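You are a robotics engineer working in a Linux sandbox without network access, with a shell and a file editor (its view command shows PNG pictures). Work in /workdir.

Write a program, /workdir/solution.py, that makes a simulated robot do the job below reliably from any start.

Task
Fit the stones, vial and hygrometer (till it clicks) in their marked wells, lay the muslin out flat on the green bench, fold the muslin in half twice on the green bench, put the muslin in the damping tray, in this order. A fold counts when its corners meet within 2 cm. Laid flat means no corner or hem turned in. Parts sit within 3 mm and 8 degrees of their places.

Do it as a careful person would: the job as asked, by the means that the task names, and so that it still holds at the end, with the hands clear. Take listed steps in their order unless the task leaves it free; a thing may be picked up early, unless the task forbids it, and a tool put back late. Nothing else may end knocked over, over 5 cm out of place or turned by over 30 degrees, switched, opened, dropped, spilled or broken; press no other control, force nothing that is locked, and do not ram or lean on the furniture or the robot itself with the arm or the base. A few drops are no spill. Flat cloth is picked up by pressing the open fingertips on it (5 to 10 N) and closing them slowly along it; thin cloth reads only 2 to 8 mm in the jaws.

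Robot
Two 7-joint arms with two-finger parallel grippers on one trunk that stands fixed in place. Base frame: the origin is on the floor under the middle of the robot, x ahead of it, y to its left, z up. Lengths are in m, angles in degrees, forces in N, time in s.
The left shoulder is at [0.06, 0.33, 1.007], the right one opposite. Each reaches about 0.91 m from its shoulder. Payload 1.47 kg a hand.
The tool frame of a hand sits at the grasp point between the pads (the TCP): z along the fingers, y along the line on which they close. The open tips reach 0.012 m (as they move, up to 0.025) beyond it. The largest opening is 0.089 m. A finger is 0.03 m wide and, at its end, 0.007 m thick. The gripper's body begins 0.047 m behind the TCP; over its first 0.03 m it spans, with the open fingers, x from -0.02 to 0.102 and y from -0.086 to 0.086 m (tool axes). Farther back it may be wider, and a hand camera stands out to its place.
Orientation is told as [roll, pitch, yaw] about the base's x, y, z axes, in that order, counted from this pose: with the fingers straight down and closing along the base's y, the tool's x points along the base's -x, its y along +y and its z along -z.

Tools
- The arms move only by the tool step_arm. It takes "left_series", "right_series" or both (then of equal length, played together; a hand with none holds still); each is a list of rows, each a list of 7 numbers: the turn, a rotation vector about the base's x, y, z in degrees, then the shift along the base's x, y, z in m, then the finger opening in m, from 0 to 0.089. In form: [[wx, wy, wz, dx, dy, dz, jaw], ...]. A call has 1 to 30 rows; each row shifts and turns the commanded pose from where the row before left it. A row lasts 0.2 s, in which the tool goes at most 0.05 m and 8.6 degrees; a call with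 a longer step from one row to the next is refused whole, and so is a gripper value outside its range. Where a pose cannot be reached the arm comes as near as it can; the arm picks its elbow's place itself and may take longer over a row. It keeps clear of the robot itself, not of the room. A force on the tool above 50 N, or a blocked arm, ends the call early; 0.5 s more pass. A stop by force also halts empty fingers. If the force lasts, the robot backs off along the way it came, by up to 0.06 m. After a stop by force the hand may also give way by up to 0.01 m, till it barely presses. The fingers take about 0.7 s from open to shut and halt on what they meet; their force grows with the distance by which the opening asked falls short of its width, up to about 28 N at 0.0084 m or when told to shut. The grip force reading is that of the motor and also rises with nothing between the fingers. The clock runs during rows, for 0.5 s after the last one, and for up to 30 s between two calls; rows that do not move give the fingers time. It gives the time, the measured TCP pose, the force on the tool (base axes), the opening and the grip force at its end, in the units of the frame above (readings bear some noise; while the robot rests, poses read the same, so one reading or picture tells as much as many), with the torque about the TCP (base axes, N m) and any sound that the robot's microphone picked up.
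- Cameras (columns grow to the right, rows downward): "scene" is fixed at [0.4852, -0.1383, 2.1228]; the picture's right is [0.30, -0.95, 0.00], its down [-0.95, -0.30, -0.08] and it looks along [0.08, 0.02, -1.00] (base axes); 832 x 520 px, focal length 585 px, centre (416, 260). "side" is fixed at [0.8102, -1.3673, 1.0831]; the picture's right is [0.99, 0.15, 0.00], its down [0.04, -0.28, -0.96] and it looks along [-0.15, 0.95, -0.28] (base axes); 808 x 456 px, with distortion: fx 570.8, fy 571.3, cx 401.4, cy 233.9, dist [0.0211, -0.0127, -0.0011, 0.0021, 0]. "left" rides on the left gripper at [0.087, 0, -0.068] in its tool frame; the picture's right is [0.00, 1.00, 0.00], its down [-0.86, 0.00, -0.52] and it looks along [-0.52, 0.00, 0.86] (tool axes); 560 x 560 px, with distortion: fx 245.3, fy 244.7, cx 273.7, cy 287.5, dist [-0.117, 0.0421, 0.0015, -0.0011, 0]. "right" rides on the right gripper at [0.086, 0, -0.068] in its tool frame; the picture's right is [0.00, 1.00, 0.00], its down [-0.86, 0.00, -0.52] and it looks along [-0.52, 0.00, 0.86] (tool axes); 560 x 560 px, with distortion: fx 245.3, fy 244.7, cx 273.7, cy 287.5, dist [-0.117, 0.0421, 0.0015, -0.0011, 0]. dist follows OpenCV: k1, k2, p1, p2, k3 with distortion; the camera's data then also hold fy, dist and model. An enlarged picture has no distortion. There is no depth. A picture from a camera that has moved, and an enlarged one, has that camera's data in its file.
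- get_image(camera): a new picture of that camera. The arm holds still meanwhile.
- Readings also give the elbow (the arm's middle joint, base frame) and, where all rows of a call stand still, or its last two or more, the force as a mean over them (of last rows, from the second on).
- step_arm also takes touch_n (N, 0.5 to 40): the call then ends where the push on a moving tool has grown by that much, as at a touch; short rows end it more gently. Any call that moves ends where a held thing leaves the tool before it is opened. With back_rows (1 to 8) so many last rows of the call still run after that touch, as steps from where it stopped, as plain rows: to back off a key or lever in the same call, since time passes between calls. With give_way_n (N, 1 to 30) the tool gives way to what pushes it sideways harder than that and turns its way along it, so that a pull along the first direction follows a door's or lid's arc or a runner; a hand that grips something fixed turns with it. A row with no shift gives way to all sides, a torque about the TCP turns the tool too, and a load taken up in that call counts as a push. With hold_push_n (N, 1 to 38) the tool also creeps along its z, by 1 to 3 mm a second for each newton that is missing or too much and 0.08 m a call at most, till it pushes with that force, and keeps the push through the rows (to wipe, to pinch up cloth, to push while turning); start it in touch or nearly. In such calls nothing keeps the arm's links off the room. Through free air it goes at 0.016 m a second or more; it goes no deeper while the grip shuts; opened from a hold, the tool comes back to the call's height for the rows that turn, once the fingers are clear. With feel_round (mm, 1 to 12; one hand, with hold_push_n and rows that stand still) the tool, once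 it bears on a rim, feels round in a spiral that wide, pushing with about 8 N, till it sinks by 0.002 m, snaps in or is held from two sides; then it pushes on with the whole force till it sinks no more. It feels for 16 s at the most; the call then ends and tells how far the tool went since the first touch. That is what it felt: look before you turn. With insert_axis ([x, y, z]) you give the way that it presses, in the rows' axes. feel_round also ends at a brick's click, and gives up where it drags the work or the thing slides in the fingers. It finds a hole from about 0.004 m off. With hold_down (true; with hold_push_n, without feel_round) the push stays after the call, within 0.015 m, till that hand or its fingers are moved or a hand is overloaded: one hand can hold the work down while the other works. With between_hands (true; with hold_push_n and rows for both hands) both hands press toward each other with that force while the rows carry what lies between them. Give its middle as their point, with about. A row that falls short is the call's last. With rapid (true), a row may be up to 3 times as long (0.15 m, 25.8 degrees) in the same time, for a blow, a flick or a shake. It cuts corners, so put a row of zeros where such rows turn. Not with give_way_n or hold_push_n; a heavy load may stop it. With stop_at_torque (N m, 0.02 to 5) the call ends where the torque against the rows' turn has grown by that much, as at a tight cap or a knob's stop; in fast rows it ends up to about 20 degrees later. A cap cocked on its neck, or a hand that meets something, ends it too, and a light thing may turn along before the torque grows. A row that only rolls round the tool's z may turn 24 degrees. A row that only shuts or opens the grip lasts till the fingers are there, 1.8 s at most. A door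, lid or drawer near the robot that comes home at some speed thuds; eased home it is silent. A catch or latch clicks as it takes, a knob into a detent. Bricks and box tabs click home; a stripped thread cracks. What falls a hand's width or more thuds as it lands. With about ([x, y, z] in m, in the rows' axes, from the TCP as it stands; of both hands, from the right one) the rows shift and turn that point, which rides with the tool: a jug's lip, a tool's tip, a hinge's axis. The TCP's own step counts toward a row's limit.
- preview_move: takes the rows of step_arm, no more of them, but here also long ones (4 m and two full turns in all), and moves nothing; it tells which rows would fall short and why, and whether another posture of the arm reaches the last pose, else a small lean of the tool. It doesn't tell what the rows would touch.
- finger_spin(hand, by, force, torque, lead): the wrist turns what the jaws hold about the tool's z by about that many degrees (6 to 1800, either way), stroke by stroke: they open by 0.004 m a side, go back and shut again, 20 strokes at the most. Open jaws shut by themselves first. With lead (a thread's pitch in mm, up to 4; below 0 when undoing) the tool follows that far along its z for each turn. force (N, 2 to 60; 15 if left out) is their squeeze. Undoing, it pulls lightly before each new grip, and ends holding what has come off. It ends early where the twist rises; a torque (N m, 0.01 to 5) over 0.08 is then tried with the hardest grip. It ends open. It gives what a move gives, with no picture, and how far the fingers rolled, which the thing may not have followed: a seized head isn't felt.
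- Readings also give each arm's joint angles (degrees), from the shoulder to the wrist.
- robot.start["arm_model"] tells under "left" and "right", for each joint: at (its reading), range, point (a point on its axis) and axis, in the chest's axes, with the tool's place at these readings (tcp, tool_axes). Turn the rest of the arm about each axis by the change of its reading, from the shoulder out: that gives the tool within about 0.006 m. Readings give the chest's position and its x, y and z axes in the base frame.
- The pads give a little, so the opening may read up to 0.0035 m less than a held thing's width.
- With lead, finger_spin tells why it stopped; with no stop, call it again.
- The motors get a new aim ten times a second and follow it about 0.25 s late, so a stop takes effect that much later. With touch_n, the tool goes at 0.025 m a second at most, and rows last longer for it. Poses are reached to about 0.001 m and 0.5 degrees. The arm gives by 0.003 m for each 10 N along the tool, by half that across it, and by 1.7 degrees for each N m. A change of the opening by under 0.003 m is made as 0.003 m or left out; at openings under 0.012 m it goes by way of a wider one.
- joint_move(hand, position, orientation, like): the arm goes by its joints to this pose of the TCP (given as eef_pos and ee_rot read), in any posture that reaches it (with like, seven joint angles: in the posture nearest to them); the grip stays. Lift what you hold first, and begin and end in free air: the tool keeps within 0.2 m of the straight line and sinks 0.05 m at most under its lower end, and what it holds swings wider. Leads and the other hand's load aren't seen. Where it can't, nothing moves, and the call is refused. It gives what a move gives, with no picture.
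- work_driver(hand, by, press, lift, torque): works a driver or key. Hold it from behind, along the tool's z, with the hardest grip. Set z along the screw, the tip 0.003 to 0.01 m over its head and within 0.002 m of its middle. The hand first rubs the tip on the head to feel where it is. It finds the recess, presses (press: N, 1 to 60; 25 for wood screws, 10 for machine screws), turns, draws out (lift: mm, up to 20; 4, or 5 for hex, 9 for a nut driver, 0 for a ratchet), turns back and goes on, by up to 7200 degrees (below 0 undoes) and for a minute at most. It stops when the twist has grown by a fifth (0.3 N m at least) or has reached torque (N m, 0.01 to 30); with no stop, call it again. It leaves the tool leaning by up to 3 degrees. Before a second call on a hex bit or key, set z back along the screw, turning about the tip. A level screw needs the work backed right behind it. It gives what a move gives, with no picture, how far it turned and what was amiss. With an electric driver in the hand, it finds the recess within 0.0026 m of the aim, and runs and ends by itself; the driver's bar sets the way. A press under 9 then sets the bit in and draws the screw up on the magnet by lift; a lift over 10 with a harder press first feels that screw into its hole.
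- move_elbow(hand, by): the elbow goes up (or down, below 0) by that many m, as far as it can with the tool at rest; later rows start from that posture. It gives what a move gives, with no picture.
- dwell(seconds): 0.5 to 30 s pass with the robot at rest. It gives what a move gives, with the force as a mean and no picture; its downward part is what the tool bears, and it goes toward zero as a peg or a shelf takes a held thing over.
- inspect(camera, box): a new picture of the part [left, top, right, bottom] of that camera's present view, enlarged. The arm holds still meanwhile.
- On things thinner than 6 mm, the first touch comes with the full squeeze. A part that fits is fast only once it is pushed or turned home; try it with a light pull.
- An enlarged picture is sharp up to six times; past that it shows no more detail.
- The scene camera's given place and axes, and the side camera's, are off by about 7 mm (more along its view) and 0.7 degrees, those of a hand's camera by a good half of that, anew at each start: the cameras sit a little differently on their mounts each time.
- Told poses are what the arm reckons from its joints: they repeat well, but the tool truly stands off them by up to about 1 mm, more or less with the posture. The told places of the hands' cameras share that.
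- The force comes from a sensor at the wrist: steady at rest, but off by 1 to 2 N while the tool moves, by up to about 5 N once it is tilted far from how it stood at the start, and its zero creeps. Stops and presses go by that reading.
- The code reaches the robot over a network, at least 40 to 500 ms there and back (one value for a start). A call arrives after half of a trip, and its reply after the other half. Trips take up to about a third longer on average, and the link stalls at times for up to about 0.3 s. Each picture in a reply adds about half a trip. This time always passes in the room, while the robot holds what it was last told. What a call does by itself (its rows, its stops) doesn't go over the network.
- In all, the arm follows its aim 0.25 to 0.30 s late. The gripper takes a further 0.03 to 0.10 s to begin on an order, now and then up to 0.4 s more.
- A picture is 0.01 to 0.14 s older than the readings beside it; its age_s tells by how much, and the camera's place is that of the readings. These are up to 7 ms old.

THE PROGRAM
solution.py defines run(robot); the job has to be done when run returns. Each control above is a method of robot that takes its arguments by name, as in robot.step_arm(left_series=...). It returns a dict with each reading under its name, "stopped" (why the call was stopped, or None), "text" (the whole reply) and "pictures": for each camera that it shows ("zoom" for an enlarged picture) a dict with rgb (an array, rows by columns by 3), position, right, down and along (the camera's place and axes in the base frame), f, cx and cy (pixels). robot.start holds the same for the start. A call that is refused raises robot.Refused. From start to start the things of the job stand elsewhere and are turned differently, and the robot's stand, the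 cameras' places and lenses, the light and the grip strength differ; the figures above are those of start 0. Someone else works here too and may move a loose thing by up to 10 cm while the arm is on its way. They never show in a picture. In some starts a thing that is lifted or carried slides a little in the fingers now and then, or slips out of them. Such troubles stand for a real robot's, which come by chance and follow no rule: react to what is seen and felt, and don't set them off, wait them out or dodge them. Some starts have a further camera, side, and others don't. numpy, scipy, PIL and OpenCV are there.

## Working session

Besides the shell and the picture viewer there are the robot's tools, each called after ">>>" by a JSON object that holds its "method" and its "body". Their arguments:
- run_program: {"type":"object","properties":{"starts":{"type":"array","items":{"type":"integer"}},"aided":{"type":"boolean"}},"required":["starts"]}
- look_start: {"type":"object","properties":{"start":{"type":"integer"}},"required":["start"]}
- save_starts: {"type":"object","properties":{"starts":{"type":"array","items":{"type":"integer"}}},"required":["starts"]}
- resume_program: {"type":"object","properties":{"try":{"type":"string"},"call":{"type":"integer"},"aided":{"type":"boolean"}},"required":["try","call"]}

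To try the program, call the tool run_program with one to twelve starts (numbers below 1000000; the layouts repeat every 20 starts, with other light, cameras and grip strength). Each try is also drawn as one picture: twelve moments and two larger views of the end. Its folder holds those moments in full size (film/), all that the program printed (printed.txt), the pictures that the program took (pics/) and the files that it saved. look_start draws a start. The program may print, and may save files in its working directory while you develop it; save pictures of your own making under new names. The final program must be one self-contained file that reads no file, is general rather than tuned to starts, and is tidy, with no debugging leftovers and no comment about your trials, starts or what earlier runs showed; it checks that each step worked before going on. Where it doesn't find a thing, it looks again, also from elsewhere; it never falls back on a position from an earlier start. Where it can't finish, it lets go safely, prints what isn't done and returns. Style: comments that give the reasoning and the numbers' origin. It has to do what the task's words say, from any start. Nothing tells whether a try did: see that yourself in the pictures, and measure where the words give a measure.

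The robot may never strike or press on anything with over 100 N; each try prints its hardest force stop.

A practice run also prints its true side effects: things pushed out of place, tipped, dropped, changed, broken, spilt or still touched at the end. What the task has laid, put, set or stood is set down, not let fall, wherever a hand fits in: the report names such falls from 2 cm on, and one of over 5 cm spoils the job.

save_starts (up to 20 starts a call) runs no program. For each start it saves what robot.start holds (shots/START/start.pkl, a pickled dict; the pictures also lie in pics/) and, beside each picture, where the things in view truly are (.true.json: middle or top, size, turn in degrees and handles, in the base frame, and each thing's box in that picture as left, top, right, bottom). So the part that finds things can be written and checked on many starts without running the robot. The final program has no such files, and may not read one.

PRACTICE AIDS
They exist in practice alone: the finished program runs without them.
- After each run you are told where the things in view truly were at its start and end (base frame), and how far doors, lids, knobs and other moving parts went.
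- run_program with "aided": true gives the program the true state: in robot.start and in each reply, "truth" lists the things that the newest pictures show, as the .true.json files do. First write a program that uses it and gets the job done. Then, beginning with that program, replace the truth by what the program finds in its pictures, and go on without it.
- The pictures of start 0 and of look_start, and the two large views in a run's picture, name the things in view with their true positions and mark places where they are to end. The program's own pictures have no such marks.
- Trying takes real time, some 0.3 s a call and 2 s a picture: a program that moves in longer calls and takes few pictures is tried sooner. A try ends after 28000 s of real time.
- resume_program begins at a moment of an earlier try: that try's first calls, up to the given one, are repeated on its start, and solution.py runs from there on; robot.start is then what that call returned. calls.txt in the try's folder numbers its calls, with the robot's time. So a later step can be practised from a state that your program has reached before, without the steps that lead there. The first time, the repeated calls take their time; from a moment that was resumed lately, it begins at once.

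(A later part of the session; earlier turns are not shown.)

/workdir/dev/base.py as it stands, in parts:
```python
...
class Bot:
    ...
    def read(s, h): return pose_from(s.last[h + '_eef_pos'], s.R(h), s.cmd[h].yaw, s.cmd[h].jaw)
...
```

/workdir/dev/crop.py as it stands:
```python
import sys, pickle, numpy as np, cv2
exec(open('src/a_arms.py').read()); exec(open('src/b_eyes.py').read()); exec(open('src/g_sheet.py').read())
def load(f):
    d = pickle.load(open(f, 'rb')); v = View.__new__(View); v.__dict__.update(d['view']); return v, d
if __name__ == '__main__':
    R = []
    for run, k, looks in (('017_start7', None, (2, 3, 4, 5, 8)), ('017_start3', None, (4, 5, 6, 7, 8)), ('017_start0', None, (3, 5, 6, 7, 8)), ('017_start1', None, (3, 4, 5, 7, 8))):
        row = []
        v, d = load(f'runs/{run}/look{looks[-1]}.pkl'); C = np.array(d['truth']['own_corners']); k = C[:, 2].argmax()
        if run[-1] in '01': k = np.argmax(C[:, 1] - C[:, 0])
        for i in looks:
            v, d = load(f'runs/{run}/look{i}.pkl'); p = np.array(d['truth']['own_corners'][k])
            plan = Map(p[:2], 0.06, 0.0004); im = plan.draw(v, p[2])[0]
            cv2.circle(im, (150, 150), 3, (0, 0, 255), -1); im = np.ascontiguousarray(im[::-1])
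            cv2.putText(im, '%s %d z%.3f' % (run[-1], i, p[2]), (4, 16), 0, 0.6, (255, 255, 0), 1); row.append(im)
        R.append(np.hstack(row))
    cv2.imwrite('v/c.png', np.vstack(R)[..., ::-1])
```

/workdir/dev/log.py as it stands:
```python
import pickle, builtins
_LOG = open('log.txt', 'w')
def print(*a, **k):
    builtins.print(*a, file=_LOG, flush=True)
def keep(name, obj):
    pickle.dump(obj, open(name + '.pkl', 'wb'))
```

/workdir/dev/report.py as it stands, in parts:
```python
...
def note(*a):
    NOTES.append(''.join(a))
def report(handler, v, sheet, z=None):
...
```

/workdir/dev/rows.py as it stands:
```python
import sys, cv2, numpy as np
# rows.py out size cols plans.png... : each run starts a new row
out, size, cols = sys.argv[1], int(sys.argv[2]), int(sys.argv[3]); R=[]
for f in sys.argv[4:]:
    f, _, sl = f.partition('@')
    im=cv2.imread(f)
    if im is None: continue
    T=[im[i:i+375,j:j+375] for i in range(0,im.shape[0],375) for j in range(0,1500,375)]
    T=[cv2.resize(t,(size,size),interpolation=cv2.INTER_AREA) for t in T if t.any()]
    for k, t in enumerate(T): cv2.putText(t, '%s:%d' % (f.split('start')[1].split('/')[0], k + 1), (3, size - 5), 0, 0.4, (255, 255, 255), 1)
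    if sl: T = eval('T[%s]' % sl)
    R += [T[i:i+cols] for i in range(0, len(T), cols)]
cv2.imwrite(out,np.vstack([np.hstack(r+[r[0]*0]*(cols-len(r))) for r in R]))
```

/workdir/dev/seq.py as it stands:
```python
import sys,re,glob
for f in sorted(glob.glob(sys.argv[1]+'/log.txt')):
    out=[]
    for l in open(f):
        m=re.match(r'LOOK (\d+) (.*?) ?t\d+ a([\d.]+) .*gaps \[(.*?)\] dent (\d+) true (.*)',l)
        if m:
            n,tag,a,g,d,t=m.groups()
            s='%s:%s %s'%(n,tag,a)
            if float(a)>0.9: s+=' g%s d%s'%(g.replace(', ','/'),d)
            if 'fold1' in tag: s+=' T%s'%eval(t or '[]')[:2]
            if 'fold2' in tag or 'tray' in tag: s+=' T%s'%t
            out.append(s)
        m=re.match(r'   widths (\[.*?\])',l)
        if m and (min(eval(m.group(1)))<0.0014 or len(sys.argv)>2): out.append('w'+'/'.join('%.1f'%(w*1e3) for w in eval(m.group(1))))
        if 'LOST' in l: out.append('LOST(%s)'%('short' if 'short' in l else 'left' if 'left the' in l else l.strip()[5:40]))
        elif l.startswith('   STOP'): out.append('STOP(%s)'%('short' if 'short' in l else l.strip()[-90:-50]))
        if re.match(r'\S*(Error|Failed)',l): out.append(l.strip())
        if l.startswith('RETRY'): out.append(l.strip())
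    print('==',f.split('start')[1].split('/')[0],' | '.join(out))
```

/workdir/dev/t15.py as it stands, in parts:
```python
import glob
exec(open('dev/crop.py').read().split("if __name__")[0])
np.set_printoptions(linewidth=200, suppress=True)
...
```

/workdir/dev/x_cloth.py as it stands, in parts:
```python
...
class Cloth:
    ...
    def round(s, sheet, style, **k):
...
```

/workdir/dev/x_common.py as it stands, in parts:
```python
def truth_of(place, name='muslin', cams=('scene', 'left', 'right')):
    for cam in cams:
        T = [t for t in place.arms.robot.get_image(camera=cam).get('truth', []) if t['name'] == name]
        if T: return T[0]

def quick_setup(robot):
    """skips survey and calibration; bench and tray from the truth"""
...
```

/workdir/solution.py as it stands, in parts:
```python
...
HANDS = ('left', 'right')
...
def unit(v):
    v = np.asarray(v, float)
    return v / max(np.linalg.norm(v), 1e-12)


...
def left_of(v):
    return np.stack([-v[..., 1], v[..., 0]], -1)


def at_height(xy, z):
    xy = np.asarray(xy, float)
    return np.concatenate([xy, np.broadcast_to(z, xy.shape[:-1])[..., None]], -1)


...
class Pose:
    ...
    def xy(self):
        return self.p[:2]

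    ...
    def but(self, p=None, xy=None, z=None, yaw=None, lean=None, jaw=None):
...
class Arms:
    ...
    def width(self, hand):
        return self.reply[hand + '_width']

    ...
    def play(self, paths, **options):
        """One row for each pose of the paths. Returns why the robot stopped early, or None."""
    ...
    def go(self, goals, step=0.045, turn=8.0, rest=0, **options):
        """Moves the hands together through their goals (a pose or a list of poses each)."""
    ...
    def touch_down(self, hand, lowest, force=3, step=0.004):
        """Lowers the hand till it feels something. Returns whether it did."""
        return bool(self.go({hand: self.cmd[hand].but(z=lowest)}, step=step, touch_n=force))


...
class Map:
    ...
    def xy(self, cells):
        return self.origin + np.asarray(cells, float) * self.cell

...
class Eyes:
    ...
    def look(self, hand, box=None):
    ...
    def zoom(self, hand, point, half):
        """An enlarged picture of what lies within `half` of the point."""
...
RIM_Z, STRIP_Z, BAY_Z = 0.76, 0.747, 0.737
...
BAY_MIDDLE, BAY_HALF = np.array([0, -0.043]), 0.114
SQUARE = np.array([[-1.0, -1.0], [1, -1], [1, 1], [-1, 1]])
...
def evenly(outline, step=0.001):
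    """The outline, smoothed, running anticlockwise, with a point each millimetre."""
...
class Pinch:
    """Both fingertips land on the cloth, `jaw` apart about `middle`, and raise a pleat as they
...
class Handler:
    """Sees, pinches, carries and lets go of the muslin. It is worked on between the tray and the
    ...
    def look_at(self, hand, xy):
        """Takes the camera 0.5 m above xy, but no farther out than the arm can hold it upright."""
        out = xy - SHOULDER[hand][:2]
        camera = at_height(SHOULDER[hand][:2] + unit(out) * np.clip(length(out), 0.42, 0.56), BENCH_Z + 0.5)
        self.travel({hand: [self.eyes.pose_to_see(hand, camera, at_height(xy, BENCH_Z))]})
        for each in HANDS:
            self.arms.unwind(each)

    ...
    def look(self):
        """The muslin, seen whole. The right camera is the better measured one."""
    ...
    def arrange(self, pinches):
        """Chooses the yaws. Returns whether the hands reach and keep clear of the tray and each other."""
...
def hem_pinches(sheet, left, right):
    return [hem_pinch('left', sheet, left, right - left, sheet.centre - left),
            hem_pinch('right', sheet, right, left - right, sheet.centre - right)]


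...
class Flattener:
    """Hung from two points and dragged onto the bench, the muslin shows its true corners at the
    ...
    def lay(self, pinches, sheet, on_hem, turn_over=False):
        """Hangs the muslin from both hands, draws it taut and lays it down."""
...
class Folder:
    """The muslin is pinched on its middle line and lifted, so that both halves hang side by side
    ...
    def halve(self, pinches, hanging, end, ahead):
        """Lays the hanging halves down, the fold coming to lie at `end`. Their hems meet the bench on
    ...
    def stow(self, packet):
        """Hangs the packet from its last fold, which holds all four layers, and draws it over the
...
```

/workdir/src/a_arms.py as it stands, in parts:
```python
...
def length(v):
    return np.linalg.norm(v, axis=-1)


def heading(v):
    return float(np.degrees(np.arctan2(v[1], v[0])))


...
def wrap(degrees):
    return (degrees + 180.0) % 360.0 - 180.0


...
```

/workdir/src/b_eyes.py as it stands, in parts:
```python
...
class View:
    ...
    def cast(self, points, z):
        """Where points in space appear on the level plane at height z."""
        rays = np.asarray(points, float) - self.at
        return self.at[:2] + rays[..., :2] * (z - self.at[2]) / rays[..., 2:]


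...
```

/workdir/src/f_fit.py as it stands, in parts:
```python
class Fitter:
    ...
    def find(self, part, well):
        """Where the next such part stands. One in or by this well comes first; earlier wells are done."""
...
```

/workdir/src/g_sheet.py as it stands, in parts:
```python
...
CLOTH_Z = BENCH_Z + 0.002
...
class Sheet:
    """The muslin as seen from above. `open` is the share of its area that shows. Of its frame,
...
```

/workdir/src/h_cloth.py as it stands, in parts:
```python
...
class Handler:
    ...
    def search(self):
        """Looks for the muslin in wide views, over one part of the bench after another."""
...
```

```bash
cd /workdir; grep -n "class Workplace" -A80 src/e_bench.py; sed -n 113,154p src/b_eyes.py; cat > dev/pairs.py <<'E'
import sys,glob,pickle,re,builtins
exec(open('dev/crop.py').read().split("if __name__")[0])
rows=[]
for run in sorted(glob.glob('runs/02[02]_start*')):
    n=1; seq=[]
    while True:
        try: v,d=load(f'{run}/look{n}.pkl')
        except FileNotFoundError: break
        n+=1
        if 'own_corners' not in d['truth']: continue
        s=Sheet(d['outline']); C=np.array(d['truth']['own_corners']); P=np.array([v.cast(p,CLOTH_Z) for p in C])[:,:2]
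        if s.open>0.85: seq.append('F'); continue
        # exposed: a tip within 20 mm
        tips=np.array([c.p for c in s.corners]); D=length(P[:,None]-tips[None]); ex=D.min(1)<0.022
        ex2=D.min(1)<0.045
        out=''
        for k in range(4):
            if ex2[k] and ex2[k-1] and length(P[k]-P[k-1])>0.2:
                turn=abs(wrap(2*(heading(P[k]-P[k-1])-90))/2)
                sc=[s.corners[D[j].argmin()].score for j in (k,k-1)]
                out+='(%s%d d%d s%.1f/%.1f)'%('A' if ex[k] and ex[k-1] else 'a',turn,100*length(P[k]-P[k-1]),*sc)
        seq.append('%s:%.2f%s'%(d['tag'][:1],s.open,out))
    t=' '.join(seq); t=re.sub(r'(F )+F','F+',t)
    print(run[5:].replace('_start',':'),t[:t.find('F')+1] if 'F' in t else t)
E
python dev/pairs.py
```

```text
5:class Workplace:
6-    """What all steps share: the arms, the cameras, and where the bench and the tray are."""
7-
8-    def __init__(self, robot):
9-        self.arms = Arms(robot)
10-        self.eyes = Eyes(self.arms)
11-        self.bench = self.tray = None
12-
13-    def survey(self):
14-        """Each camera looks down on its half of the bench from three places."""
15-        arms, eyes = self.arms, self.eyes
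16-        views = {hand: [eyes.look(hand)] for hand in HANDS}
17-        arms.go({hand: arms.cmd[hand].but(xy=SHOULDER[hand][:2] + [0.38, 0], z=1.1, jaw=OPEN) for hand in HANDS})
18-        for x, y, turn in ((0.42, 0.36, 110), (0.58, 0.33, 180)):
19-            goals = {}
20-            for hand, side in zip(HANDS, (1, -1)):
21-                target = np.array([x, side * y, BENCH_Z])
22-                goals[hand] = eyes.pose_to_see(hand, target + [0, 0, 0.55], target, 180 + side * (turn - 180))
23-            arms.go(goals)
24-            for hand in HANDS:
25-                views[hand].append(eyes.look(hand))
26-        plan = Map((0.65, -0.15), 0.9, 0.004)
27-        green = np.zeros((plan.size, plan.size), bool)
28-        for hand in HANDS:
29-            eyes.mount_by_fingers(hand, views[hand])
30-            views[hand] = [view.mounted(eyes.mount[hand]) for view in views[hand]]
31-            for view in views[hand]:
32-                warm, yellow, shown = plan.tints(view, BENCH_Z)
33-                green |= shown & (abs(warm) < 0.09) & (abs(yellow) < 0.12)
34-        green = cv2.morphologyEx(green.astype(np.uint8), cv2.MORPH_OPEN, np.ones((7, 7), np.uint8))
35-        self.bench = hull(plan.outlines(green)[0])
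36-        cv2.imwrite('bench.png', np.hstack([cv2.polylines(plan.draw(v, BENCH_Z)[0], [plan.cells(self.bench).astype(np.int32)], True, (255, 0, 0)) for h in HANDS for v in views[h][1:]])[..., ::-1])  #DEV
37-        self.tray = next(filter(None, map(spot_tray, views['right'][::-1] + views['left'][::-1])), None)
38-        if self.tray is None:
39-            raise Failed('the tray was not found')
40-
41-    def view_from(self, hand, camera, target, yaw=None):
42-        """Takes the camera there, well above everything on the bench, and looks."""
43-        pose, now = self.eyes.pose_to_see(hand, camera, target, yaw), self.arms.cmd[hand]
44-        self.arms.go({hand: [now.but(z=max(now.z, min(pose.z, 0.88))), pose]})
45-        return self.eyes.look(hand)
46-
47-    def track_tray(self, view):
48-        """Updates the tray's place from the view. Returns whether it shows the tray."""
49-        tray = self.tray.fitted(view)
50-        if tray is None:
51-            tray = spot_tray(view)
52-            tray = tray and tray.fitted(view)
53-        self.tray = tray or self.tray
54-        return tray is not None
55-
56-    def tray_views(self):
57-        """Views of the tray and what lies round it, from one side after another."""
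58-        for u, v, height in ((0, 0.08, 0.3), (0, -0.12, 0.32), (0.1, 0.1, 0.48), (-0.1, -0.1, 0.48)):
59-            target = np.array([*self.tray.xy([u, v]), STRIP_Z])
60-            yaw = self.arms.wrist_yaw('right', target, self.tray.yaw)
61-            view = self.view_from('right', target + [0, 0, height], target, yaw)
62-            if self.track_tray(view):
63-                yield view
64-
65-    def see_tray(self):
66-        view = next(self.tray_views(), None)
67-        if view is None:
68-            raise Failed('the tray was not found')
69-        return view
70-
71-    def calibrate(self):
72-        """The wells leave half a millimetre of play, so the right camera's mount is measured on
73-        the strip: from several heights, sides and yaws, which tell its shifts from its tilts."""
74-        hand = 'right'
75-        for _ in range(3):
76-            views, trays = [], []
77-            middle = np.array([*self.tray.xy([0, 0.12]), STRIP_Z])
78-            yaw = self.arms.wrist_yaw(hand, middle, self.tray.yaw)
79-            spin = 1 if yaw - azimuth(hand, middle) < 180 else -1
80-            for u, v, height, turn in ((0, 0, 0.32, 150), (0, 0, 0.2, 90), (0.08, 0.03, 0.2, 0), (-0.08, 0.03, 0.2, 0)):
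81-                target = middle + [*np.array([u, v]) @ self.tray.frame, 0]
82-                view = self.view_from(hand, target + [0, 0, height], target, yaw + spin * turn)
83-                tray = spot_tray(view)
84-                tray = tray and tray.fitted(view, free_height=True)
85-                if tray:
class Eyes:
    """The two hand cameras. Only they are used: no arm hides their view, and their mounts can be measured."""

    def __init__(self, arms):
        self.arms, self.mount, self.white, self.lens = arms, {hand: np.zeros(6) for hand in HANDS}, {}, {}

    def look(self, hand, box=None):
        robot = self.arms.robot
        reply = robot.get_image(camera=hand) if box is None else robot.inspect(camera=hand, box=list(box))
        self.truth = reply.get('truth')  #DEV
        picture = reply['pictures'][hand if box is None else 'zoom']
        if hand not in self.white:
            # Under any colour cast the bench is the one large thing with green above red and blue.
            warm, yellow, light = tints(picture['rgb'], 1.5)
            green = (warm < -0.07) & (yellow > 0.02) & (light > np.log(50))
            if green.mean() < 0.03:
                raise Failed('the green bench is not in view')
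            self.white[hand] = [np.median(values[green]) for values in (warm, yellow, light)]
            self.lens[hand] = picture
        return View(picture, self.arms.pose(hand), self.mount[hand], self.white[hand])

    def zoom(self, hand, point, half):
        """An enlarged picture of what lies within `half` of the point."""
        tool = self.arms.pose(hand)
        told = dict(self.lens[hand], position=tool.p + tool.axes @ CAMERA_IN_TOOL)
        told.update(zip(('right', 'down', 'along'), CAMERA_AXES @ tool.axes.T))
        view = View(told, tool, self.mount[hand], None)
        size = len(view.rgb)
        reach = np.clip(view.focal[0] * half / ((point - view.at) @ view.axes[2]), size / 12, size / 2)
        middle = np.clip(view.pixel(point), reach, size - reach)
        return self.look(hand, [int(v) for v in (*middle - reach, *middle + reach)])

    def pose_to_see(self, hand, camera, target, yaw=None):
        """Pose with the camera at a place, looking 12 degrees off the fingers' direction at the
        target, which then lies in the middle of what the gripper leaves free of the picture."""
        camera = np.asarray(camera, float)
        yaw = azimuth(hand, camera) + 180 if yaw is None else yaw
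        sight, wanted = np.array([-np.sin(np.radians(12)), 0, np.cos(np.radians(12))]), unit(target - camera)
        lean = optimize.least_squares(lambda v: Pose(camera, yaw, v).axes @ sight - wanted, [0.1, 0.1]).x
        pose = Pose(camera, yaw, lean, OPEN)
        return leaned(hand, pose.but(p=camera - pose.axes @ CAMERA_IN_TOOL))

020:100 :0.21 o:0.44 r:0.61(A39 d27 s1.0/0.0)(A53 d31 s0.0/1.0) F
020:101 :0.16 o:0.37(A28 d22 s0.9/0.3) :0.36(A29 d23 s0.5/0.5) :0.37(A38 d23 s0.9/0.5) :0.37(A39 d22 s0.8/0.6) o:0.39(A50 d25 s0.8/0.0) r:0.68(A78 d34 s0.0/0.9) r:0.58(A58 d33 s0.6/0.8) h:0.82(A69 d33 s0.6/1.0)(A18 d32 s1.0/0.9) :0.83(A71 d33 s0.7/0.8)(A16 d31 s0.8/0.8) :0.84(A68 d34 s0.7/0.0)(A14 d29 s0.0/0.8) h:0.78(a73 d27 s0.6/0.5)(A18 d31 s0.5/0.9) o:0.46(A39 d31 s0.0/0.2) F
020:102 
020:103 
020:104 :0.16 o:0.16 o:0.16 o:0.16 o:0.16 o:0.16 o:0.16 o:0.16 o:0.16 o:0.16 o:0.16 o:0.16 o:0.16 o:0.16 o:0.16 o:0.16 o:0.16 o:0.16 o:0.16 o:0.16 o:0.16 o:0.16 o:0.16 o:0.16 o:0.16 o:0.16 o:0.16 o:0.16 o:0.16 o:0.16 o:0.16 o:0.16 o:0.16 o:0.16 o:0.16 o:0.16 o:0.16 o:0.16 o:0.16 o:0.16 o:0.16 o:0.16 o:0.16 o:0.16 o:0.16
020:105 :0.20 o:0.28 r:0.51(A65 d32 s1.0/0.5) r:0.54(A68 d31 s1.0/0.4) F
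020:106 :0.18 o:0.33 o:0.34 r:0.63(A19 d34 s0.8/1.0)(A63 d26 s1.0/0.0) F
020:107 :0.16 o:0.33(a8 d29 s0.4/0.0) r:0.62(A23 d29 s0.0/0.0)(A8 d34 s1.0/0.2)(A62 d20 s0.0/1.0) F
020:108 :0.18 o:0.28 :0.28 :0.29 :0.29 o:0.39(A34 d26 s0.0/0.0) r:0.53(A21 d33 s0.9/0.8)(A53 d21 s0.0/0.9) r:0.21 o:0.25 r:0.32(a30 d23 s0.0/0.1) :0.36(a25 d23 s0.0/0.1) :0.37(a60 d21 s0.3/0.0)(a24 d23 s0.0/0.3) :0.36(a57 d20 s0.3/0.0)(a24 d23 s0.0/0.3) o:0.32 r:0.50(A56 d31 s0.4/0.8) r:0.82(A18 d29 s0.6/0.0)(A89 d31 s0.0/0.6)(A7 d31 s0.0/0.0)(A85 d26 s0.0/0.0) r:0.69(A57 d30 s0.7/0.6)(a37 d24 s0.0/0.7) F
020:109 :0.20 o:0.34(a7 d29 s0.0/0.0) r:0.18 o:0.32 r:0.49(A53 d22 s0.3/0.9) :0.52(A51 d29 s1.0/0.0)(A54 d26 s0.2/1.0) :0.55(A52 d31 s1.0/0.1)(A53 d26 s0.2/1.0) h:0.82(A0 d25 s0.4/0.3)(a89 d30 s0.3/0.4)(a6 d26 s1.0/0.3)(A87 d33 s0.3/1.0) F
020:113 :0.16 o:0.36 :0.36 :0.36 :0.36 o:0.37 r:0.60(A56 d27 s0.9/0.6)(a50 d24 s0.0/0.9) h:0.72(A70 d33 s0.9/0.8) F
020:116 
022:300 :0.21 o:0.36(a34 d25 s0.7/0.5) r:0.66(A7 d34 s0.7/0.8) F
022:301 :0.16 o:0.22 :0.21 r:0.39(A22 d33 s0.3/0.2)(A40 d24 s0.5/0.3)(a60 d20 s0.2/0.5) :0.36(a1 d25 s0.3/0.0)(A0 d31 s0.0/0.1) r:0.43 r:0.53(A48 d32 s0.5/0.0) r:0.57(a55 d27 s0.6/0.0)(a65 d25 s0.2/0.6) h:0.60(A53 d30 s0.0/0.7) h:0.62(A60 d30 s0.7/0.1) o:0.48(A43 d29 s0.9/0.5)(A9 d20 s0.0/0.8)(A47 d21 s0.5/0.0) r:0.53(A45 d26 s0.9/0.4)(a47 d27 s0.0/0.9) r:0.54(A60 d23 s0.9/0.7) r:0.74(A60 d34 s1.0/0.9) F
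022:302 :0.24 o:0.38(a19 d28 s0.1/0.4) r:0.72(A5 d34 s0.7/0.8)(a83 d24 s0.0/0.7) h:0.70(A12 d34 s0.8/0.8)(a86 d22 s0.1/0.8) F
022:303 :0.16 o:0.36 r:0.37(a32 d23 s0.0/0.0) r:0.41(A22 d25 s0.2/0.9) r:0.45 r:0.57(A9 d27 s0.5/0.1) r:0.67(a10 d26 s0.9/0.0)(a80 d29 s0.5/0.9) F
022:304 :0.16 o:0.30 r:0.39(A70 d25 s0.8/0.0) r:0.43(a54 d27 s0.8/0.4) r:0.59(A43 d33 s1.0/0.8)(A51 d31 s0.1/1.0) F
022:305 :0.20 o:0.24(A34 d21 s0.1/0.0)(A9 d26 s0.8/0.1) o:0.31 r:0.47 :0.47 :0.47 r:0.49(a15 d22 s0.0/0.0) o:0.35(a60 d21 s0.0/0.5) r:0.50(A33 d32 s0.6/0.5)(A45 d26 s0.4/0.6)(A29 d34 s0.8/0.4)(A37 d26 s0.5/0.8) r:0.51(A59 d33 s0.0/0.6)(A69 d27 s0.7/0.0)(A8 d34 s0.8/0.7)(A16 d28 s0.6/0.8) F
022:306 :0.18 o:0.33 r:0.51(A37 d33 s1.0/0.0)(A59 d25 s0.6/1.0)(A34 d34 s0.7/0.6)(A59 d21 s0.0/0.7) r:0.45(A1 d34 s0.8/0.4) r:0.73(A78 d33 s1.0/0.0)(a29 d30 s0.0/1.0) F
022:307 :0.16 o:0.35(a48 d23 s0.0/0.8) o:0.37 r:0.37 r:0.36 r:0.45(a68 d27 s0.0/0.5)(A44 d32 s0.5/1.0) F
022:308 :0.18 o:0.25 o:0.32(a4 d23 s0.0/0.0) r:0.29 r:0.37(A30 d30 s0.0/0.0) r:0.65(A84 d30 s1.0/0.8)(A20 d29 s0.0/1.0) :0.63(A89 d29 s0.9/0.5)(A21 d31 s0.1/0.9) r:0.52(A42 d32 s1.0/0.7) F
022:309 :0.20 o:0.21 o:0.45(a6 d26 s0.0/0.5) r:0.56(A40 d32 s0.8/0.7)(A69 d31 s0.0/0.8) F
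022:310 :0.18 o:0.28(A23 d27 s0.0/0.0) r:0.28(a18 d27 s0.2/0.3) r:0.66(A43 d26 s1.0/0.7)(A42 d32 s0.7/1.0) F
022:311 :0.22 o:0.35(A30 d31 s0.8/0.2)(A60 d23 s0.2/0.8) r:0.59(A33 d33 s0.9/0.0)(A70 d24 s0.0/0.9) r:0.62(a10 d29 s1.0/0.0)(A50 d31 s0.1/1.0) F
```

```bash
cd /workdir; python dev/rows.py v/m.png 187 8 runs/022_start307/plans.png runs/022_start308/plans.png runs/022_start311/plans.png 'runs/022_start310/plans.png@3:11';  python dev/seq.py 'runs/022_start3[01][0178]' | grep -v "== 30[01]"
```

```text
== 307 1: 0.16 | 2:one 0.35 | 3:one 0.37 | 4:rough> 0.37 | 5:rough< 0.36 | 6:rough< 0.45 | 7:rough> 0.92 g13/11/5/7 d10 | 8:hem> 0.93 g11/16/0/11 d10 | 9:ironfr 0.93 g12/8/0/11 d12 | 10:ironnr 0.96 g9/3/0/8 d6 | 11:ironnr 0.97 g7/3/0/8 d6 | 12:ironnl 0.95 g3/3/0/1 d5 | 13:hem< 0.85 | w2.0/0.9 | 14: 0.85 | 15:hem> 0.89 | 16:one 0.67 | <run_path>.Failed: the muslin would not lie flat
== 308 STOP(short) | 1: 0.18 | 2:one 0.25 | 3:one 0.32 | 4:rough< 0.29 | 5:rough> 0.37 | 6:rough< 0.65 | w0.8/2.0 | 7: 0.63 | 8:rough> 0.52 | 9:rough< 0.96 g8/8/7/1 d6 | 10:ironnr 0.97 g2/7/7/2 d5 | 11:hem> 0.98 g3/8/12/1 d3 | 12:ironfl 0.99 g2/8/12/2 d3 | 13:ironfl 1.00 g2/8/13/1 d3 | 14:ironfr 0.99 g2/5/11/1 d3 | 15:hem> 0.97 g13/5/26/10 d15 | STOP(short) | LOST(short) | 16: 0.35 | <run_path>.Failed: the muslin would not lie flat
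== 310 1: 0.18 | 2:one 0.28 | 3:rough< 0.28 | 4:rough> 0.66 | 5:hem< 0.99 g13/1/13/0 d7 | 6:ironfl 1.00 g12/1/3/0 d3 | 7:ironnr 1.00 g12/2/3/0 d4 | 8:ironnr 1.00 g12/2/3/0 d3 | 9:hem< 1.00 g15/1/4/0 d3 | 10:ironnr 1.01 g14/1/4/0 d3 | 11:ironnr 1.01 g11/1/4/0 d3 | 12:hem< 0.99 g14/4/11/0 d8 | 13:ironnr 1.01 g7/2/5/0 d3 | 14:fold1 0.52 T[4, 6] | 15:fold2 0.49 T[4, 4, 319, 320, 322, 323]
== 311 1: 0.22 | 2:one 0.35 | 3:rough> 0.59 | 4:rough< 0.62 | 5:hem> 0.94 g7/15/26/30 d10 | 6:ironnl 0.96 g4/13/19/18 d9 | 7:ironfl 0.95 g6/13/23/15 d9 | 8:ironfl 0.95 g7/14/20/14 d8 | 9:ironnl 0.98 g3/13/19/6 d7 | 10:ironfr 0.97 g3/1/25/4 d11 | 11:flip> 0.83 | 12:hem> 0.82 | STOP(ow 1 (left hand): the held thing left th) | w0.0/2.9 | 13: 0.80 | 14:hem< 0.88 | STOP(w 1 (right hand): the held thing left th) | w2.0/0.0 | 15: 0.87 | 16:hem> 0.92 g18/4/5/14 d19 | <run_path>.Failed: the muslin would not lie flat
```

View /workdir/v/m.png

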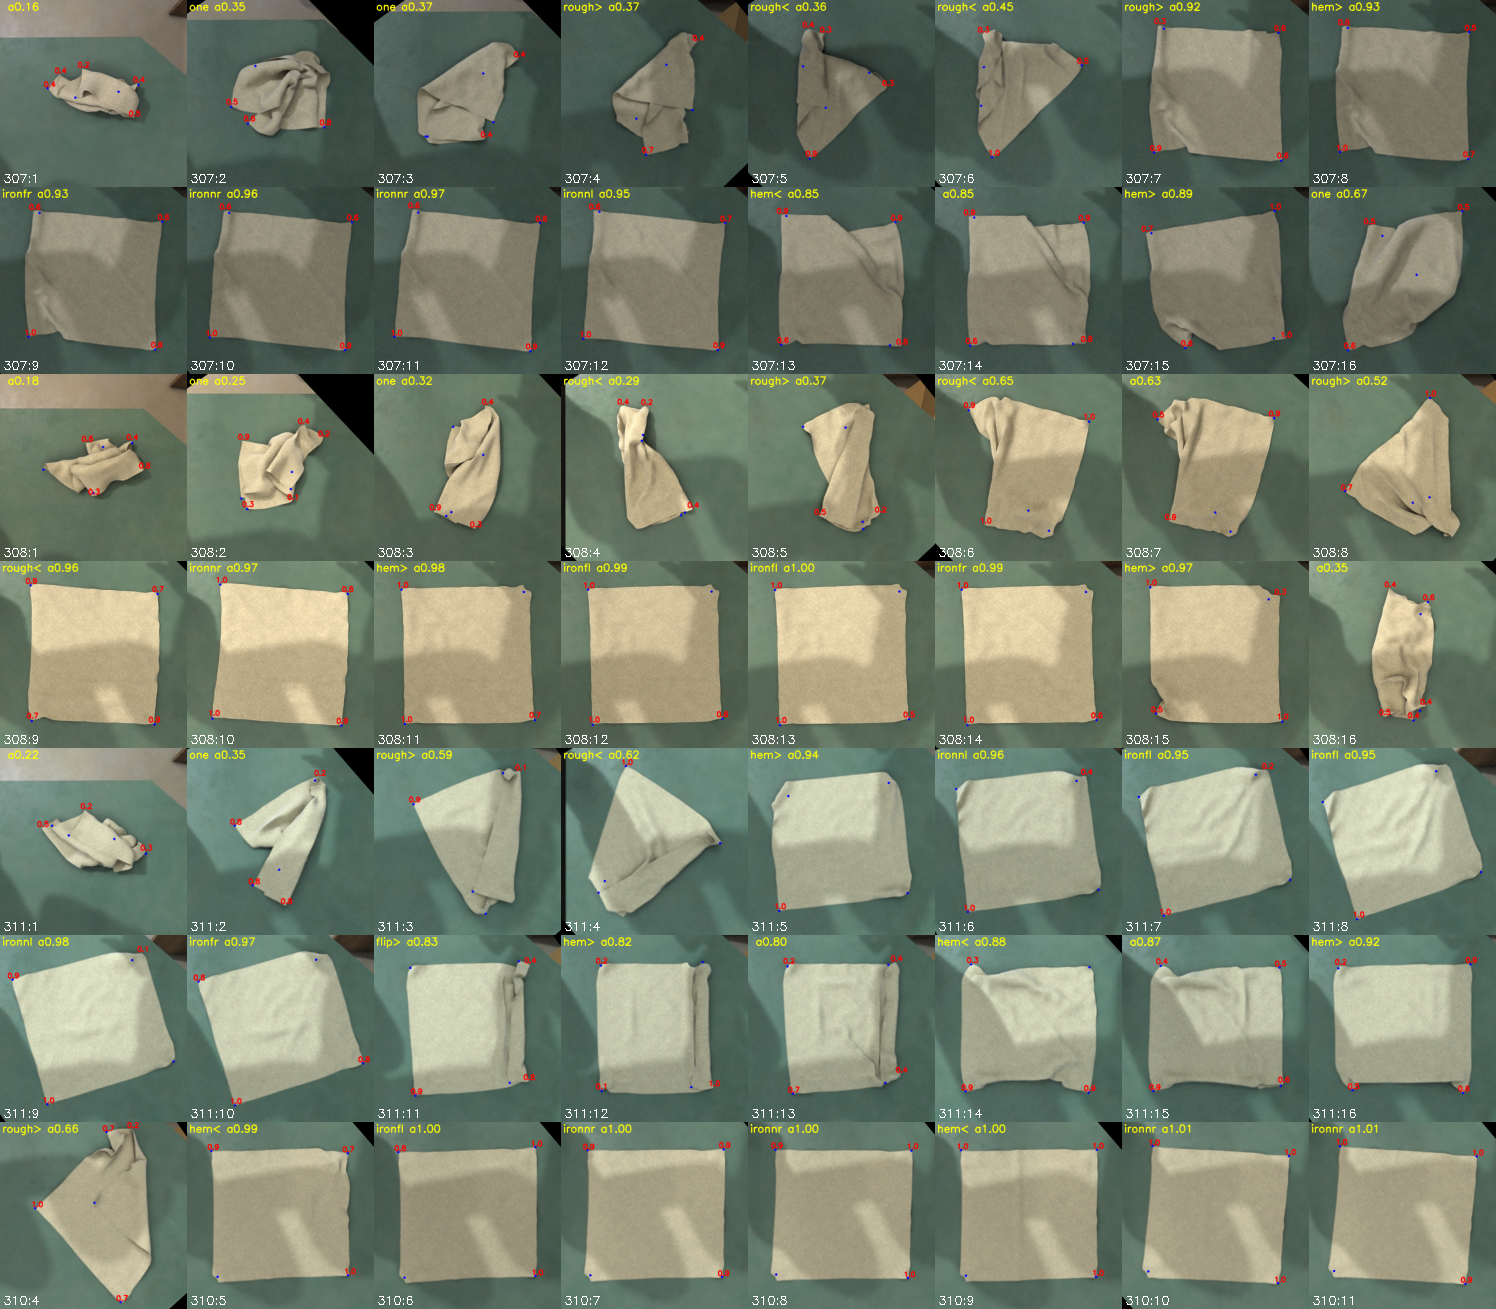

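```bash
cd /workdir; cat > dev/callno.py <<'E'
import sys,re
for a in sys.argv[1:]:
    run,n=a.split(':'); run='runs/'+run
    t=[float(re.search(r' t(\d+) ',l).group(1)) for l in open(run+'/log.txt') if l.startswith('LOOK %s '%n)][0]
    L=[l.strip() for l in open(run+'/calls.txt')]
    for l in L:
        m=re.search(r'([\d.]+) s',l)
        if 'inspect' in l and m and abs(float(m.group(1))-t)<1.6: print(a,t,l[:100])
E
head -3 runs/022_start300/calls.txt | cut -c1-200; python dev/callno.py 022_start300:6 022_start306:8 022_start303:9 022_start310:7 022_start302:7 022_start308:13 022_start311:9 022_start309:7; ls runs/022_start306/pics | head -5; nproc
```

```text
1 0.2 s get_image
2 0.5 s get_image
3 2.8 s step_arm
022_start300:6 439.0 265 439.0 s inspect
022_start306:8 494.0 321 494.0 s inspect
022_start303:9 569.0 308 569.3 s inspect
022_start310:7 372.0 244 372.4 s inspect
022_start302:7 422.0 252 422.6 s inspect
022_start308:13 644.0 341 643.8 s inspect
022_start311:9 496.0 262 496.2 s inspect
022_start309:7 450.0 254 450.9 s inspect
000_left.json
000_left.png
000_right.json
000_right.png
000_scene.json
2
```

```bash
cd /workdir; cat > dev/y_common.py <<'E'

def corners(place, tag):
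    t = truth_of(place, cams=('right', 'left', 'scene'))
    C = np.array(t['own_corners']); mm = lambda a: (np.asarray(a) * 1e3).round().astype(int).tolist()
    print('TRUE', tag, mm(C), 'sides', mm(length(C - np.roll(C, -1, 0))), 'top', t.get('top_z'), [place.arms.width(h) for h in HANDS])

VIEWS = []
def snap(place, cam, tag, box=None):
    robot = place.arms.robot
    r = robot.get_image(camera=cam) if box is None else robot.inspect(camera=cam, box=box)
    im = cv2.resize(r['pictures'][cam if box is None else 'zoom']['rgb'], (375, 375), interpolation=cv2.INTER_AREA)
    cv2.putText(im, tag, (3, 20), 0, 0.7, (255, 255, 0), 2); VIEWS.append(im)
    S = VIEWS + [im * 0] * (-len(VIEWS) % 4)
    cv2.imwrite('views.png', np.vstack([np.hstack(S[i:i + 4]) for i in range(0, len(S), 4)])[..., ::-1])

def resumed(robot):
    place = quick_setup(robot); handler = Handler(place)
    handler.expected = np.array(truth_of(place)['centre'][:2])
    return place, handler

def finish(place, handler, folder, packet):
    print('stow', folder.stow(packet)); note('tray')
    handler.look_at('right', place.tray.centre)
    v = place.eyes.zoom('right', at_height(place.tray.centre, BAY_Z), 0.24)
    report(handler, v, Sheet(evenly(evenly(place.tray.xy(BAY_MIDDLE + BAY_HALF * SQUARE).repeat(20, 0)))), BAY_Z)
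E
cat > dev/y1.py <<'E'

ROUNDS = 5
def shake_test(place, handler):
    arms = place.arms; F = Flattener(handler); sheet = handler.look()
    order = np.argsort(sheet.frame[:, 0])
    pinches = hem_pinches(sheet, *sorted(sheet.frame[order[2:]], key=lambda p: -p[1]))
    print(handler.arrange(pinches))
    carry, state = handler.carry, {'n': 0}
    def hooked(pinches, stations, **o):
        state['n'] += 1
        if state['n'] == 2:
            base = {h: arms.cmd[h] for h in HANDS}
            at = lambda dx, dz: {h: base[h].but(p=base[h].p + [dx - 0.04, 0, dz]) for h in HANDS}
            def shake(tag, steps):
                t = arms.reply['time']
                print(tag, arms.play({h: [at(*s)[h] for s in steps] for h in HANDS}, rapid=True), arms.reply['time'] - t, len(steps) * 0.2)
                arms.go(at(0, 0), rest=5); corners(place, tag); snap(place, 'left', tag)
            arms.go(at(0, 0), rest=3); corners(place, 'hang'); snap(place, 'left', 'hang')
            shake('vert', [(0, 0.1), (0, -0.03)] * 6 + [(0, 0)])
            shake('hor1', [(0.07, 0.02), (-0.07, 0.02)] * 6 + [(0, 0)])
            shake('hor2', [(0.14, 0.02), (0, 0.02), (-0.1, 0.02), (0.02, 0.02)] * 4 + [(0, 0)])
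        return carry(pinches, stations, **o)
    handler.carry = hooked
    F.lay(pinches, sheet, True); handler.carry = carry
    handler.look()

def fold_test(place, handler):
    arms = place.arms; folder = Folder(handler); sheet = handler.look(); corners(place, 'strip')
    middles = (sheet.frame + np.roll(sheet.frame, -1, 0)) / 2
    k = np.argmin(middles[:, 0]); line = middles[k - 2] - middles[k]
    hanging = length(middles[k - 1] - middles[k - 3]) / 2
    pinch = Pinch('left', middles[k] + 0.02 * unit(line), left_of(unit(line)), 0.045, draw=False)
    print(handler.arrange([pinch]), handler.pinch([pinch], sheet, 1, half=0.12)); corners(place, 'crease pinch'); snap(place, 'left', 'crease')
    pose = arms.cmd['left']; low = pose.but(z=pose.z - 0.026)
    arms.go({'left': [low, low.but(jaw=0.015), low.but(jaw=0.034)]}, step=0.015, rest=1); snap(place, 'left', 'opened')
    goal = low.but(xy=low.xy + line / 2 - 0.02 * unit(line), jaw=0.034)
    arms.go({'left': goal}, step=0.015); snap(place, 'left', 'moved'); corners(place, 'moved')
    arms.touch_down('left', 0.745); pose = arms.cmd['left']
    arms.play({'left': [pose.but(jaw=j) for j in [0.034, 0.034, 0.029, 0.024, 0.019, 0.014, 0, 0]]}, hold_push_n=6)
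    arms.go({'left': arms.cmd['left'].but(z=arms.cmd['left'].z + 0.03)}); corners(place, 'centre pinch'); snap(place, 'left', 'centre')
    print(folder.halve([pinch], hanging, np.array([0.5, handler.middle - 0.1]), np.array([0, -1.0]))); note('fold2')
    finish(place, handler, folder, handler.look())

def run(robot):
    import traceback
    try:
        place, handler = resumed(robot)
        (fold_test if truth_of(place)['lies_open'] < 0.6 else shake_test)(place, handler)
    except Exception:
        print(traceback.format_exc())
E
cat > buildx.sh <<'E'
#!/bin/sh
cat dev/log.py src/[a-j]_*.py dev/report.py dev/x_common.py dev/y_common.py $1 > solution.py; python -m py_compile solution.py
E
chmod +x buildx.sh; ./buildx.sh dev/y1.py
```

```text
(no output)
```

>>> {"method": "resume_program", "body": {"try": "022_start306", "call": 321, "aided": true}}

```text
start 306: the program ran to its end; ended at 537 s after 27 calls; force stops 0; side effects: none; picture: runs/023_start306/film.png
truly, at the start (base frame, m): damping tray middle [0.469, -0.233, 0.745], turned -89.0 degrees; clay stone middle [0.358, -0.18, 0.749], turned 91.0 degrees; clay stone middle [0.426, -0.178, 0.749], turned 91.0 degrees; clay stone middle [0.493, -0.177, 0.749], turned 91.0 degrees; water vial middle [0.47, -0.288, 0.774], turned 91.0 degrees; hygrometer middle [0.37, -0.29, 0.748], turned -89.0 degrees; muslin middle [0.619, 0.326, 0.752], its own corners [[0.662, 0.345, 0.731], [0.721, 0.341, 0.749], [0.565, 0.32, 0.745], [0.517, 0.315, 0.731]], 18% lying open; green bench top [0.68, -0.08, 0.73], turned -90.0 degrees; damper top [0.426, -0.233, 0.737], turned -89.0 degrees
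truly, at the end (base frame, m): damping tray middle [0.469, -0.233, 0.745], turned -89.0 degrees; clay stone middle [0.6, -0.222, 0.749], turned 91.0 degrees; clay stone middle [0.599, -0.177, 0.749], turned 91.0 degrees; clay stone middle [0.598, -0.134, 0.749], turned 91.0 degrees; water vial middle [0.601, -0.264, 0.774], turned 91.0 degrees; hygrometer middle [0.601, -0.318, 0.748], turned -89.0 degrees; muslin middle [0.459, 0.133, 0.741], its own corners [[0.518, 0.289, 0.731], [0.49, -0.005, 0.731], [0.47, -0.031, 0.732], [0.462, 0.263, 0.731]], 31% lying open; green bench top [0.68, -0.08, 0.73], turned -90.0 degrees; damper top [0.426, -0.233, 0.737], turned -89.0 degrees
```

>>> {"method": "resume_program", "body": {"try": "022_start300", "call": 265, "aided": true}}

```text
start 300: the program ran to its end; ended at 538 s after 52 calls; force stops 0; side effects: none; picture: runs/024_start300/film.png
truly, at the start (base frame, m): damping tray middle [0.473, -0.455, 0.745], turned -3.0 degrees; clay stone middle [0.413, -0.562, 0.749], turned 177.0 degrees; clay stone middle [0.416, -0.494, 0.749], turned 177.0 degrees; clay stone middle [0.419, -0.427, 0.749], turned 177.0 degrees; water vial middle [0.528, -0.458, 0.774], turned 177.0 degrees; hygrometer middle [0.523, -0.558, 0.748], turned -3.0 degrees; muslin middle [0.637, 0.291, 0.752], its own corners [[0.654, 0.315, 0.734], [0.727, 0.339, 0.746], [0.583, 0.263, 0.768], [0.489, 0.279, 0.734]], 21% lying open; green bench top [0.68, -0.18, 0.73], turned -90.0 degrees; damper top [0.471, -0.498, 0.737], turned -3.0 degrees
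truly, at the end (base frame, m): damping tray middle [0.473, -0.455, 0.745], turned -3.0 degrees; clay stone middle [0.471, -0.324, 0.749], turned 177.0 degrees; clay stone middle [0.428, -0.321, 0.749], turned -176.0 degrees; clay stone middle [0.383, -0.32, 0.749], turned 177.0 degrees; water vial middle [0.514, -0.326, 0.774], turned 177.0 degrees; hygrometer middle [0.567, -0.329, 0.748], turned -3.0 degrees; muslin middle [0.483, -0.492, 0.744], its own corners [[0.551, -0.57, 0.738], [0.562, -0.574, 0.738], [0.565, -0.578, 0.738], [0.549, -0.575, 0.741]], 23% lying open; green bench top [0.68, -0.18, 0.73], turned -90.0 degrees; damper top [0.471, -0.498, 0.737], turned -3.0 degrees
```

```bash
cd /workdir; for d in $(ls -d runs/02[34]*); do echo == $d; stat -c '%y' $d/log.txt; cut -c1-230 $d/log.txt; done
```

```text
== runs/023_start306
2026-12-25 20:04:19.954160756 +0000
fingers left [-2.4  0.8  2. ] 0.1
fingers right [-2.4 -0.9  2.3] 0.16
band -0.069 0.49 middle 0.141 near 0.33
LOOK 1  t503 a0.92 0.92 size [338, 311, 335, 332] gaps [3, 7, 0, 13] dent 3 true [283, 298, 322, 328, 400, 465]
True
   shift left [6. 3.] 0.99
   shift right [4. 1.] 0.99
   widths [0.002, 0.002] [[0.774, 0.269], [0.773, -0.002]] [181, 181]
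   STOP 521.3 the arm fell short
   LOST the arm fell short [0.002, 0.002]
LOOK 2  t537 a0.32 0.31 size [108, 137, 299, 317] gaps [16, 25, 12, 17] dent 28 true [33, 62, 269, 294, 295, 324]
== runs/024_start300
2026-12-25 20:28:59.306214825 +0000
fingers left [ 1.1  2.7 -1.3] 0.14
fingers right [ 1.8 -1.3 -4.3] 0.13
band -0.211 0.39 middle 0.089 near 0.33
LOOK 1  t450 a0.51 0.5 size [167, 168, 353, 355] gaps [0, 7, 8, 0] dent 4 true [3, 4, 352, 355, 355, 358]
TRUE strip [[565, -88, 731], [565, -85, 731], [568, 270, 731], [566, 267, 732]] sides [3, 355, 4, 355] top 0.746 [0.0866, 0.0889]
   shift left [-7.  0.] 0.93
   widths [0.0023] [[0.419, 0.089]] [181]
True True
TRUE crease pinch [[547, -83, 731], [549, -80, 731], [555, 263, 731], [554, 260, 732]] sides [4, 343, 3, 343] top 0.771 [0.0023, 0.0889]
TRUE moved [[567, -82, 731], [568, -79, 731], [574, 274, 731], [573, 271, 732]] sides [3, 353, 3, 353] top 0.762 [0.0346, 0.0889]
TRUE centre pinch [[568, -81, 731], [569, -79, 731], [574, 269, 731], [574, 263, 732]] sides [2, 348, 6, 344] top 0.782 [0.0053, 0.0889]
True
LOOK 2 fold2 t499 a0.22 0.23 size [125, 166, 163, 204] gaps [3, 14, 7, 9] dent 5 true [15, 26, 33, 34, 50, 55]
   fit 196 0.92 0.23
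   shift right [-3. -3.] 0.94
   widths [0.0049] [[0.549, 0.027]] [203]
stow True
LOOK 3 tray t537 a0.44 0.23 size [228, 228, 228, 228] gaps [1, 1, 1, 1] dent 0 true [5, 6, 12, 13, 16, 17]
```

```bash
cd /workdir; python -c "
import cv2,numpy as np
cv2.imwrite('v/m.png',np.vstack([cv2.imread('runs/024_start300/views.png'),cv2.imread('runs/024_start300/plans.png')]))"; tail -12 runs/023_start306/joints.txt | head -5 | cut -c1-200; grep -n "short" runs/023_start306/calls.txt | head -3; for s in 301 305 306 308; do grep -h "STOP.*short" runs/022_start$s/log.txt | while read a t b; do grep -h -B1 "^$t " runs/022_start$s/joints.txt | cut -c1-190; echo; done; done
```

```text
507.2 [0.77 0.27 0.82] y181 l[5. 0.] [4, 55, 3, 60, -3, 60, 7]  |  [ 0.76 -0.    0.82] y181 l[25.  0.] [27, 57, 1, 63, -19, 39, 40]
509.7 [0.77 0.27 0.77] y181 l[5. 0.] [4, 60, 2, 59, -3, 56, 7]  |  [ 0.76 -0.    0.77] y181 l[25.  0.] [27, 62, 0, 61, -20, 35, 40]
511.3 [0.77 0.27 0.75] y181 l[5. 0.] [4, 62, 2, 58, -3, 55, 7]  |  [ 0.76 -0.    0.77] y181 l[25.  0.] [27, 62, 0, 61, -20, 35, 40]
513.2 [0.77 0.27 0.76] y181 l[ 5. -0.] [4, 62, 2, 58, -3, 55, 7]  |  [ 0.76 -0.    0.75] y181 l[25.  0.] [27, 64, 0, 61, -20, 34, 41]
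516.0 [0.77 0.25 0.76] y181 l[ 5. -0.] [6, 63, 2, 56, -3, 56, 9]  |  [0.76 0.02 0.76] y181 l[25.  0.] [28, 69, 0, 52, -19, 38, 41]
278.9 [0.66 0.18 0.78] y247 l[ 0. -0.] [6, 41, 10, 91, -8, 49, 86]  |  [ 0.72 -0.03  0.78] y191 l[5. 1.] [16, 62, 18, 56, -20, 60, 22]
282.4 [0.5  0.2  1.13] y232 l[0. 0.] [3, -3, 13, 94, 1, 89, 68]  |  [ 0.5  -0.01  1.13] y176 l[0. 0.] [18, 16, 23, 72, -6, 93, 44]

375.0 [0.74 0.23 0.75] y133 l[ 2. -2.] [-1, 58, 16, 65, -15, 55, -32]  |  [ 0.74 -0.06  0.76] y124 l[ 14. -21.] [22, 73, 18, 40, -46, 71, 100]
377.4 [0.74 0.23 0.78] y133 l[ 3. -2.] [-1, 57, 16, 65, -14, 58, -32]  |  [ 0.74 -0.07  0.79] y124 l[ 14. -21.] [22, 71, 18, 40, -45, 73, 99]

355.0 [0.72 0.23 0.76] y289 l[-0. -0.] [8, 53, 2, 73, -1, 53, 119]  |  [0.72 0.   0.76] y225 l[11. 11.] [13, 64, 21, 62, -19, 43, -11]
356.3 [0.72 0.23 0.79] y290 l[ 1. -0.] [8, 51, 2, 73, -1, 57, 119]  |  [0.73 0.   0.79] y224 l[11. 10.] [13, 61, 21, 62, -18, 46, -11]

468.2 [0.77 0.24 0.76] y181 l[5. 0.] [6, 62, 3, 57, -4, 56, 10]  |  [0.77 0.01 0.76] y181 l[25.  0.] [27, 69, 0, 51, -18, 38, 38]
469.6 [0.77 0.25 0.79] y181 l[5. 0.] [6, 60, 3, 58, -4, 57, 10]  |  [0.78 0.01 0.79] y181 l[25.  0.] [27, 66, 1, 53, -18, 40, 38]

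541.2 [0.76 0.26 0.76] y180 l[-0.  0.] [5, 63, 0, 55, -1, 62, 6]  |  [0.75 0.03 0.76] y181 l[25. -0.] [29, 68, 1, 53, -22, 38, 44]
542.1 [0.76 0.26 0.78] y180 l[0. 0.] [5, 60, 0, 56, 0, 64, 6]  |  [0.76 0.03 0.79] y180 l[25. -0.] [29, 65, 2, 55, -22, 40, 43]

28.0 [0.51 0.33 1.2 ] y180 l[12.  0.] [-9, -12, 8, 95, 2, 85, -1]  |  [ 0.34 -0.32  0.86] y199 l[11.  4.] [30, -48, -38, 172, -35, 42, 5]
31.3 [0.51 0.33 1.2 ] y180 l[12.  0.] [-9, -12, 8, 95, 2, 85, -1]  |  [ 0.18 -0.37  0.86] y199 l[11.  4.] [32, -115, -57, 181, -59, 103, 13]

722.4 [0.74 0.2  0.78] y180 l[0. 0.] [9, 60, 5, 57, -6, 64, 14]  |  [ 0.75 -0.04  0.79] y180 l[13. -1.] [21, 62, 7, 56, -15, 52, 32]
725.7 [0.5  0.2  1.13] y179 l[0. 0.] [8, -3, 8, 94, 0, 89, 15]  |  [ 0.5  -0.02  1.13] y179 l[0. 0.] [24, 14, 14, 74, -4, 93, 39]
```

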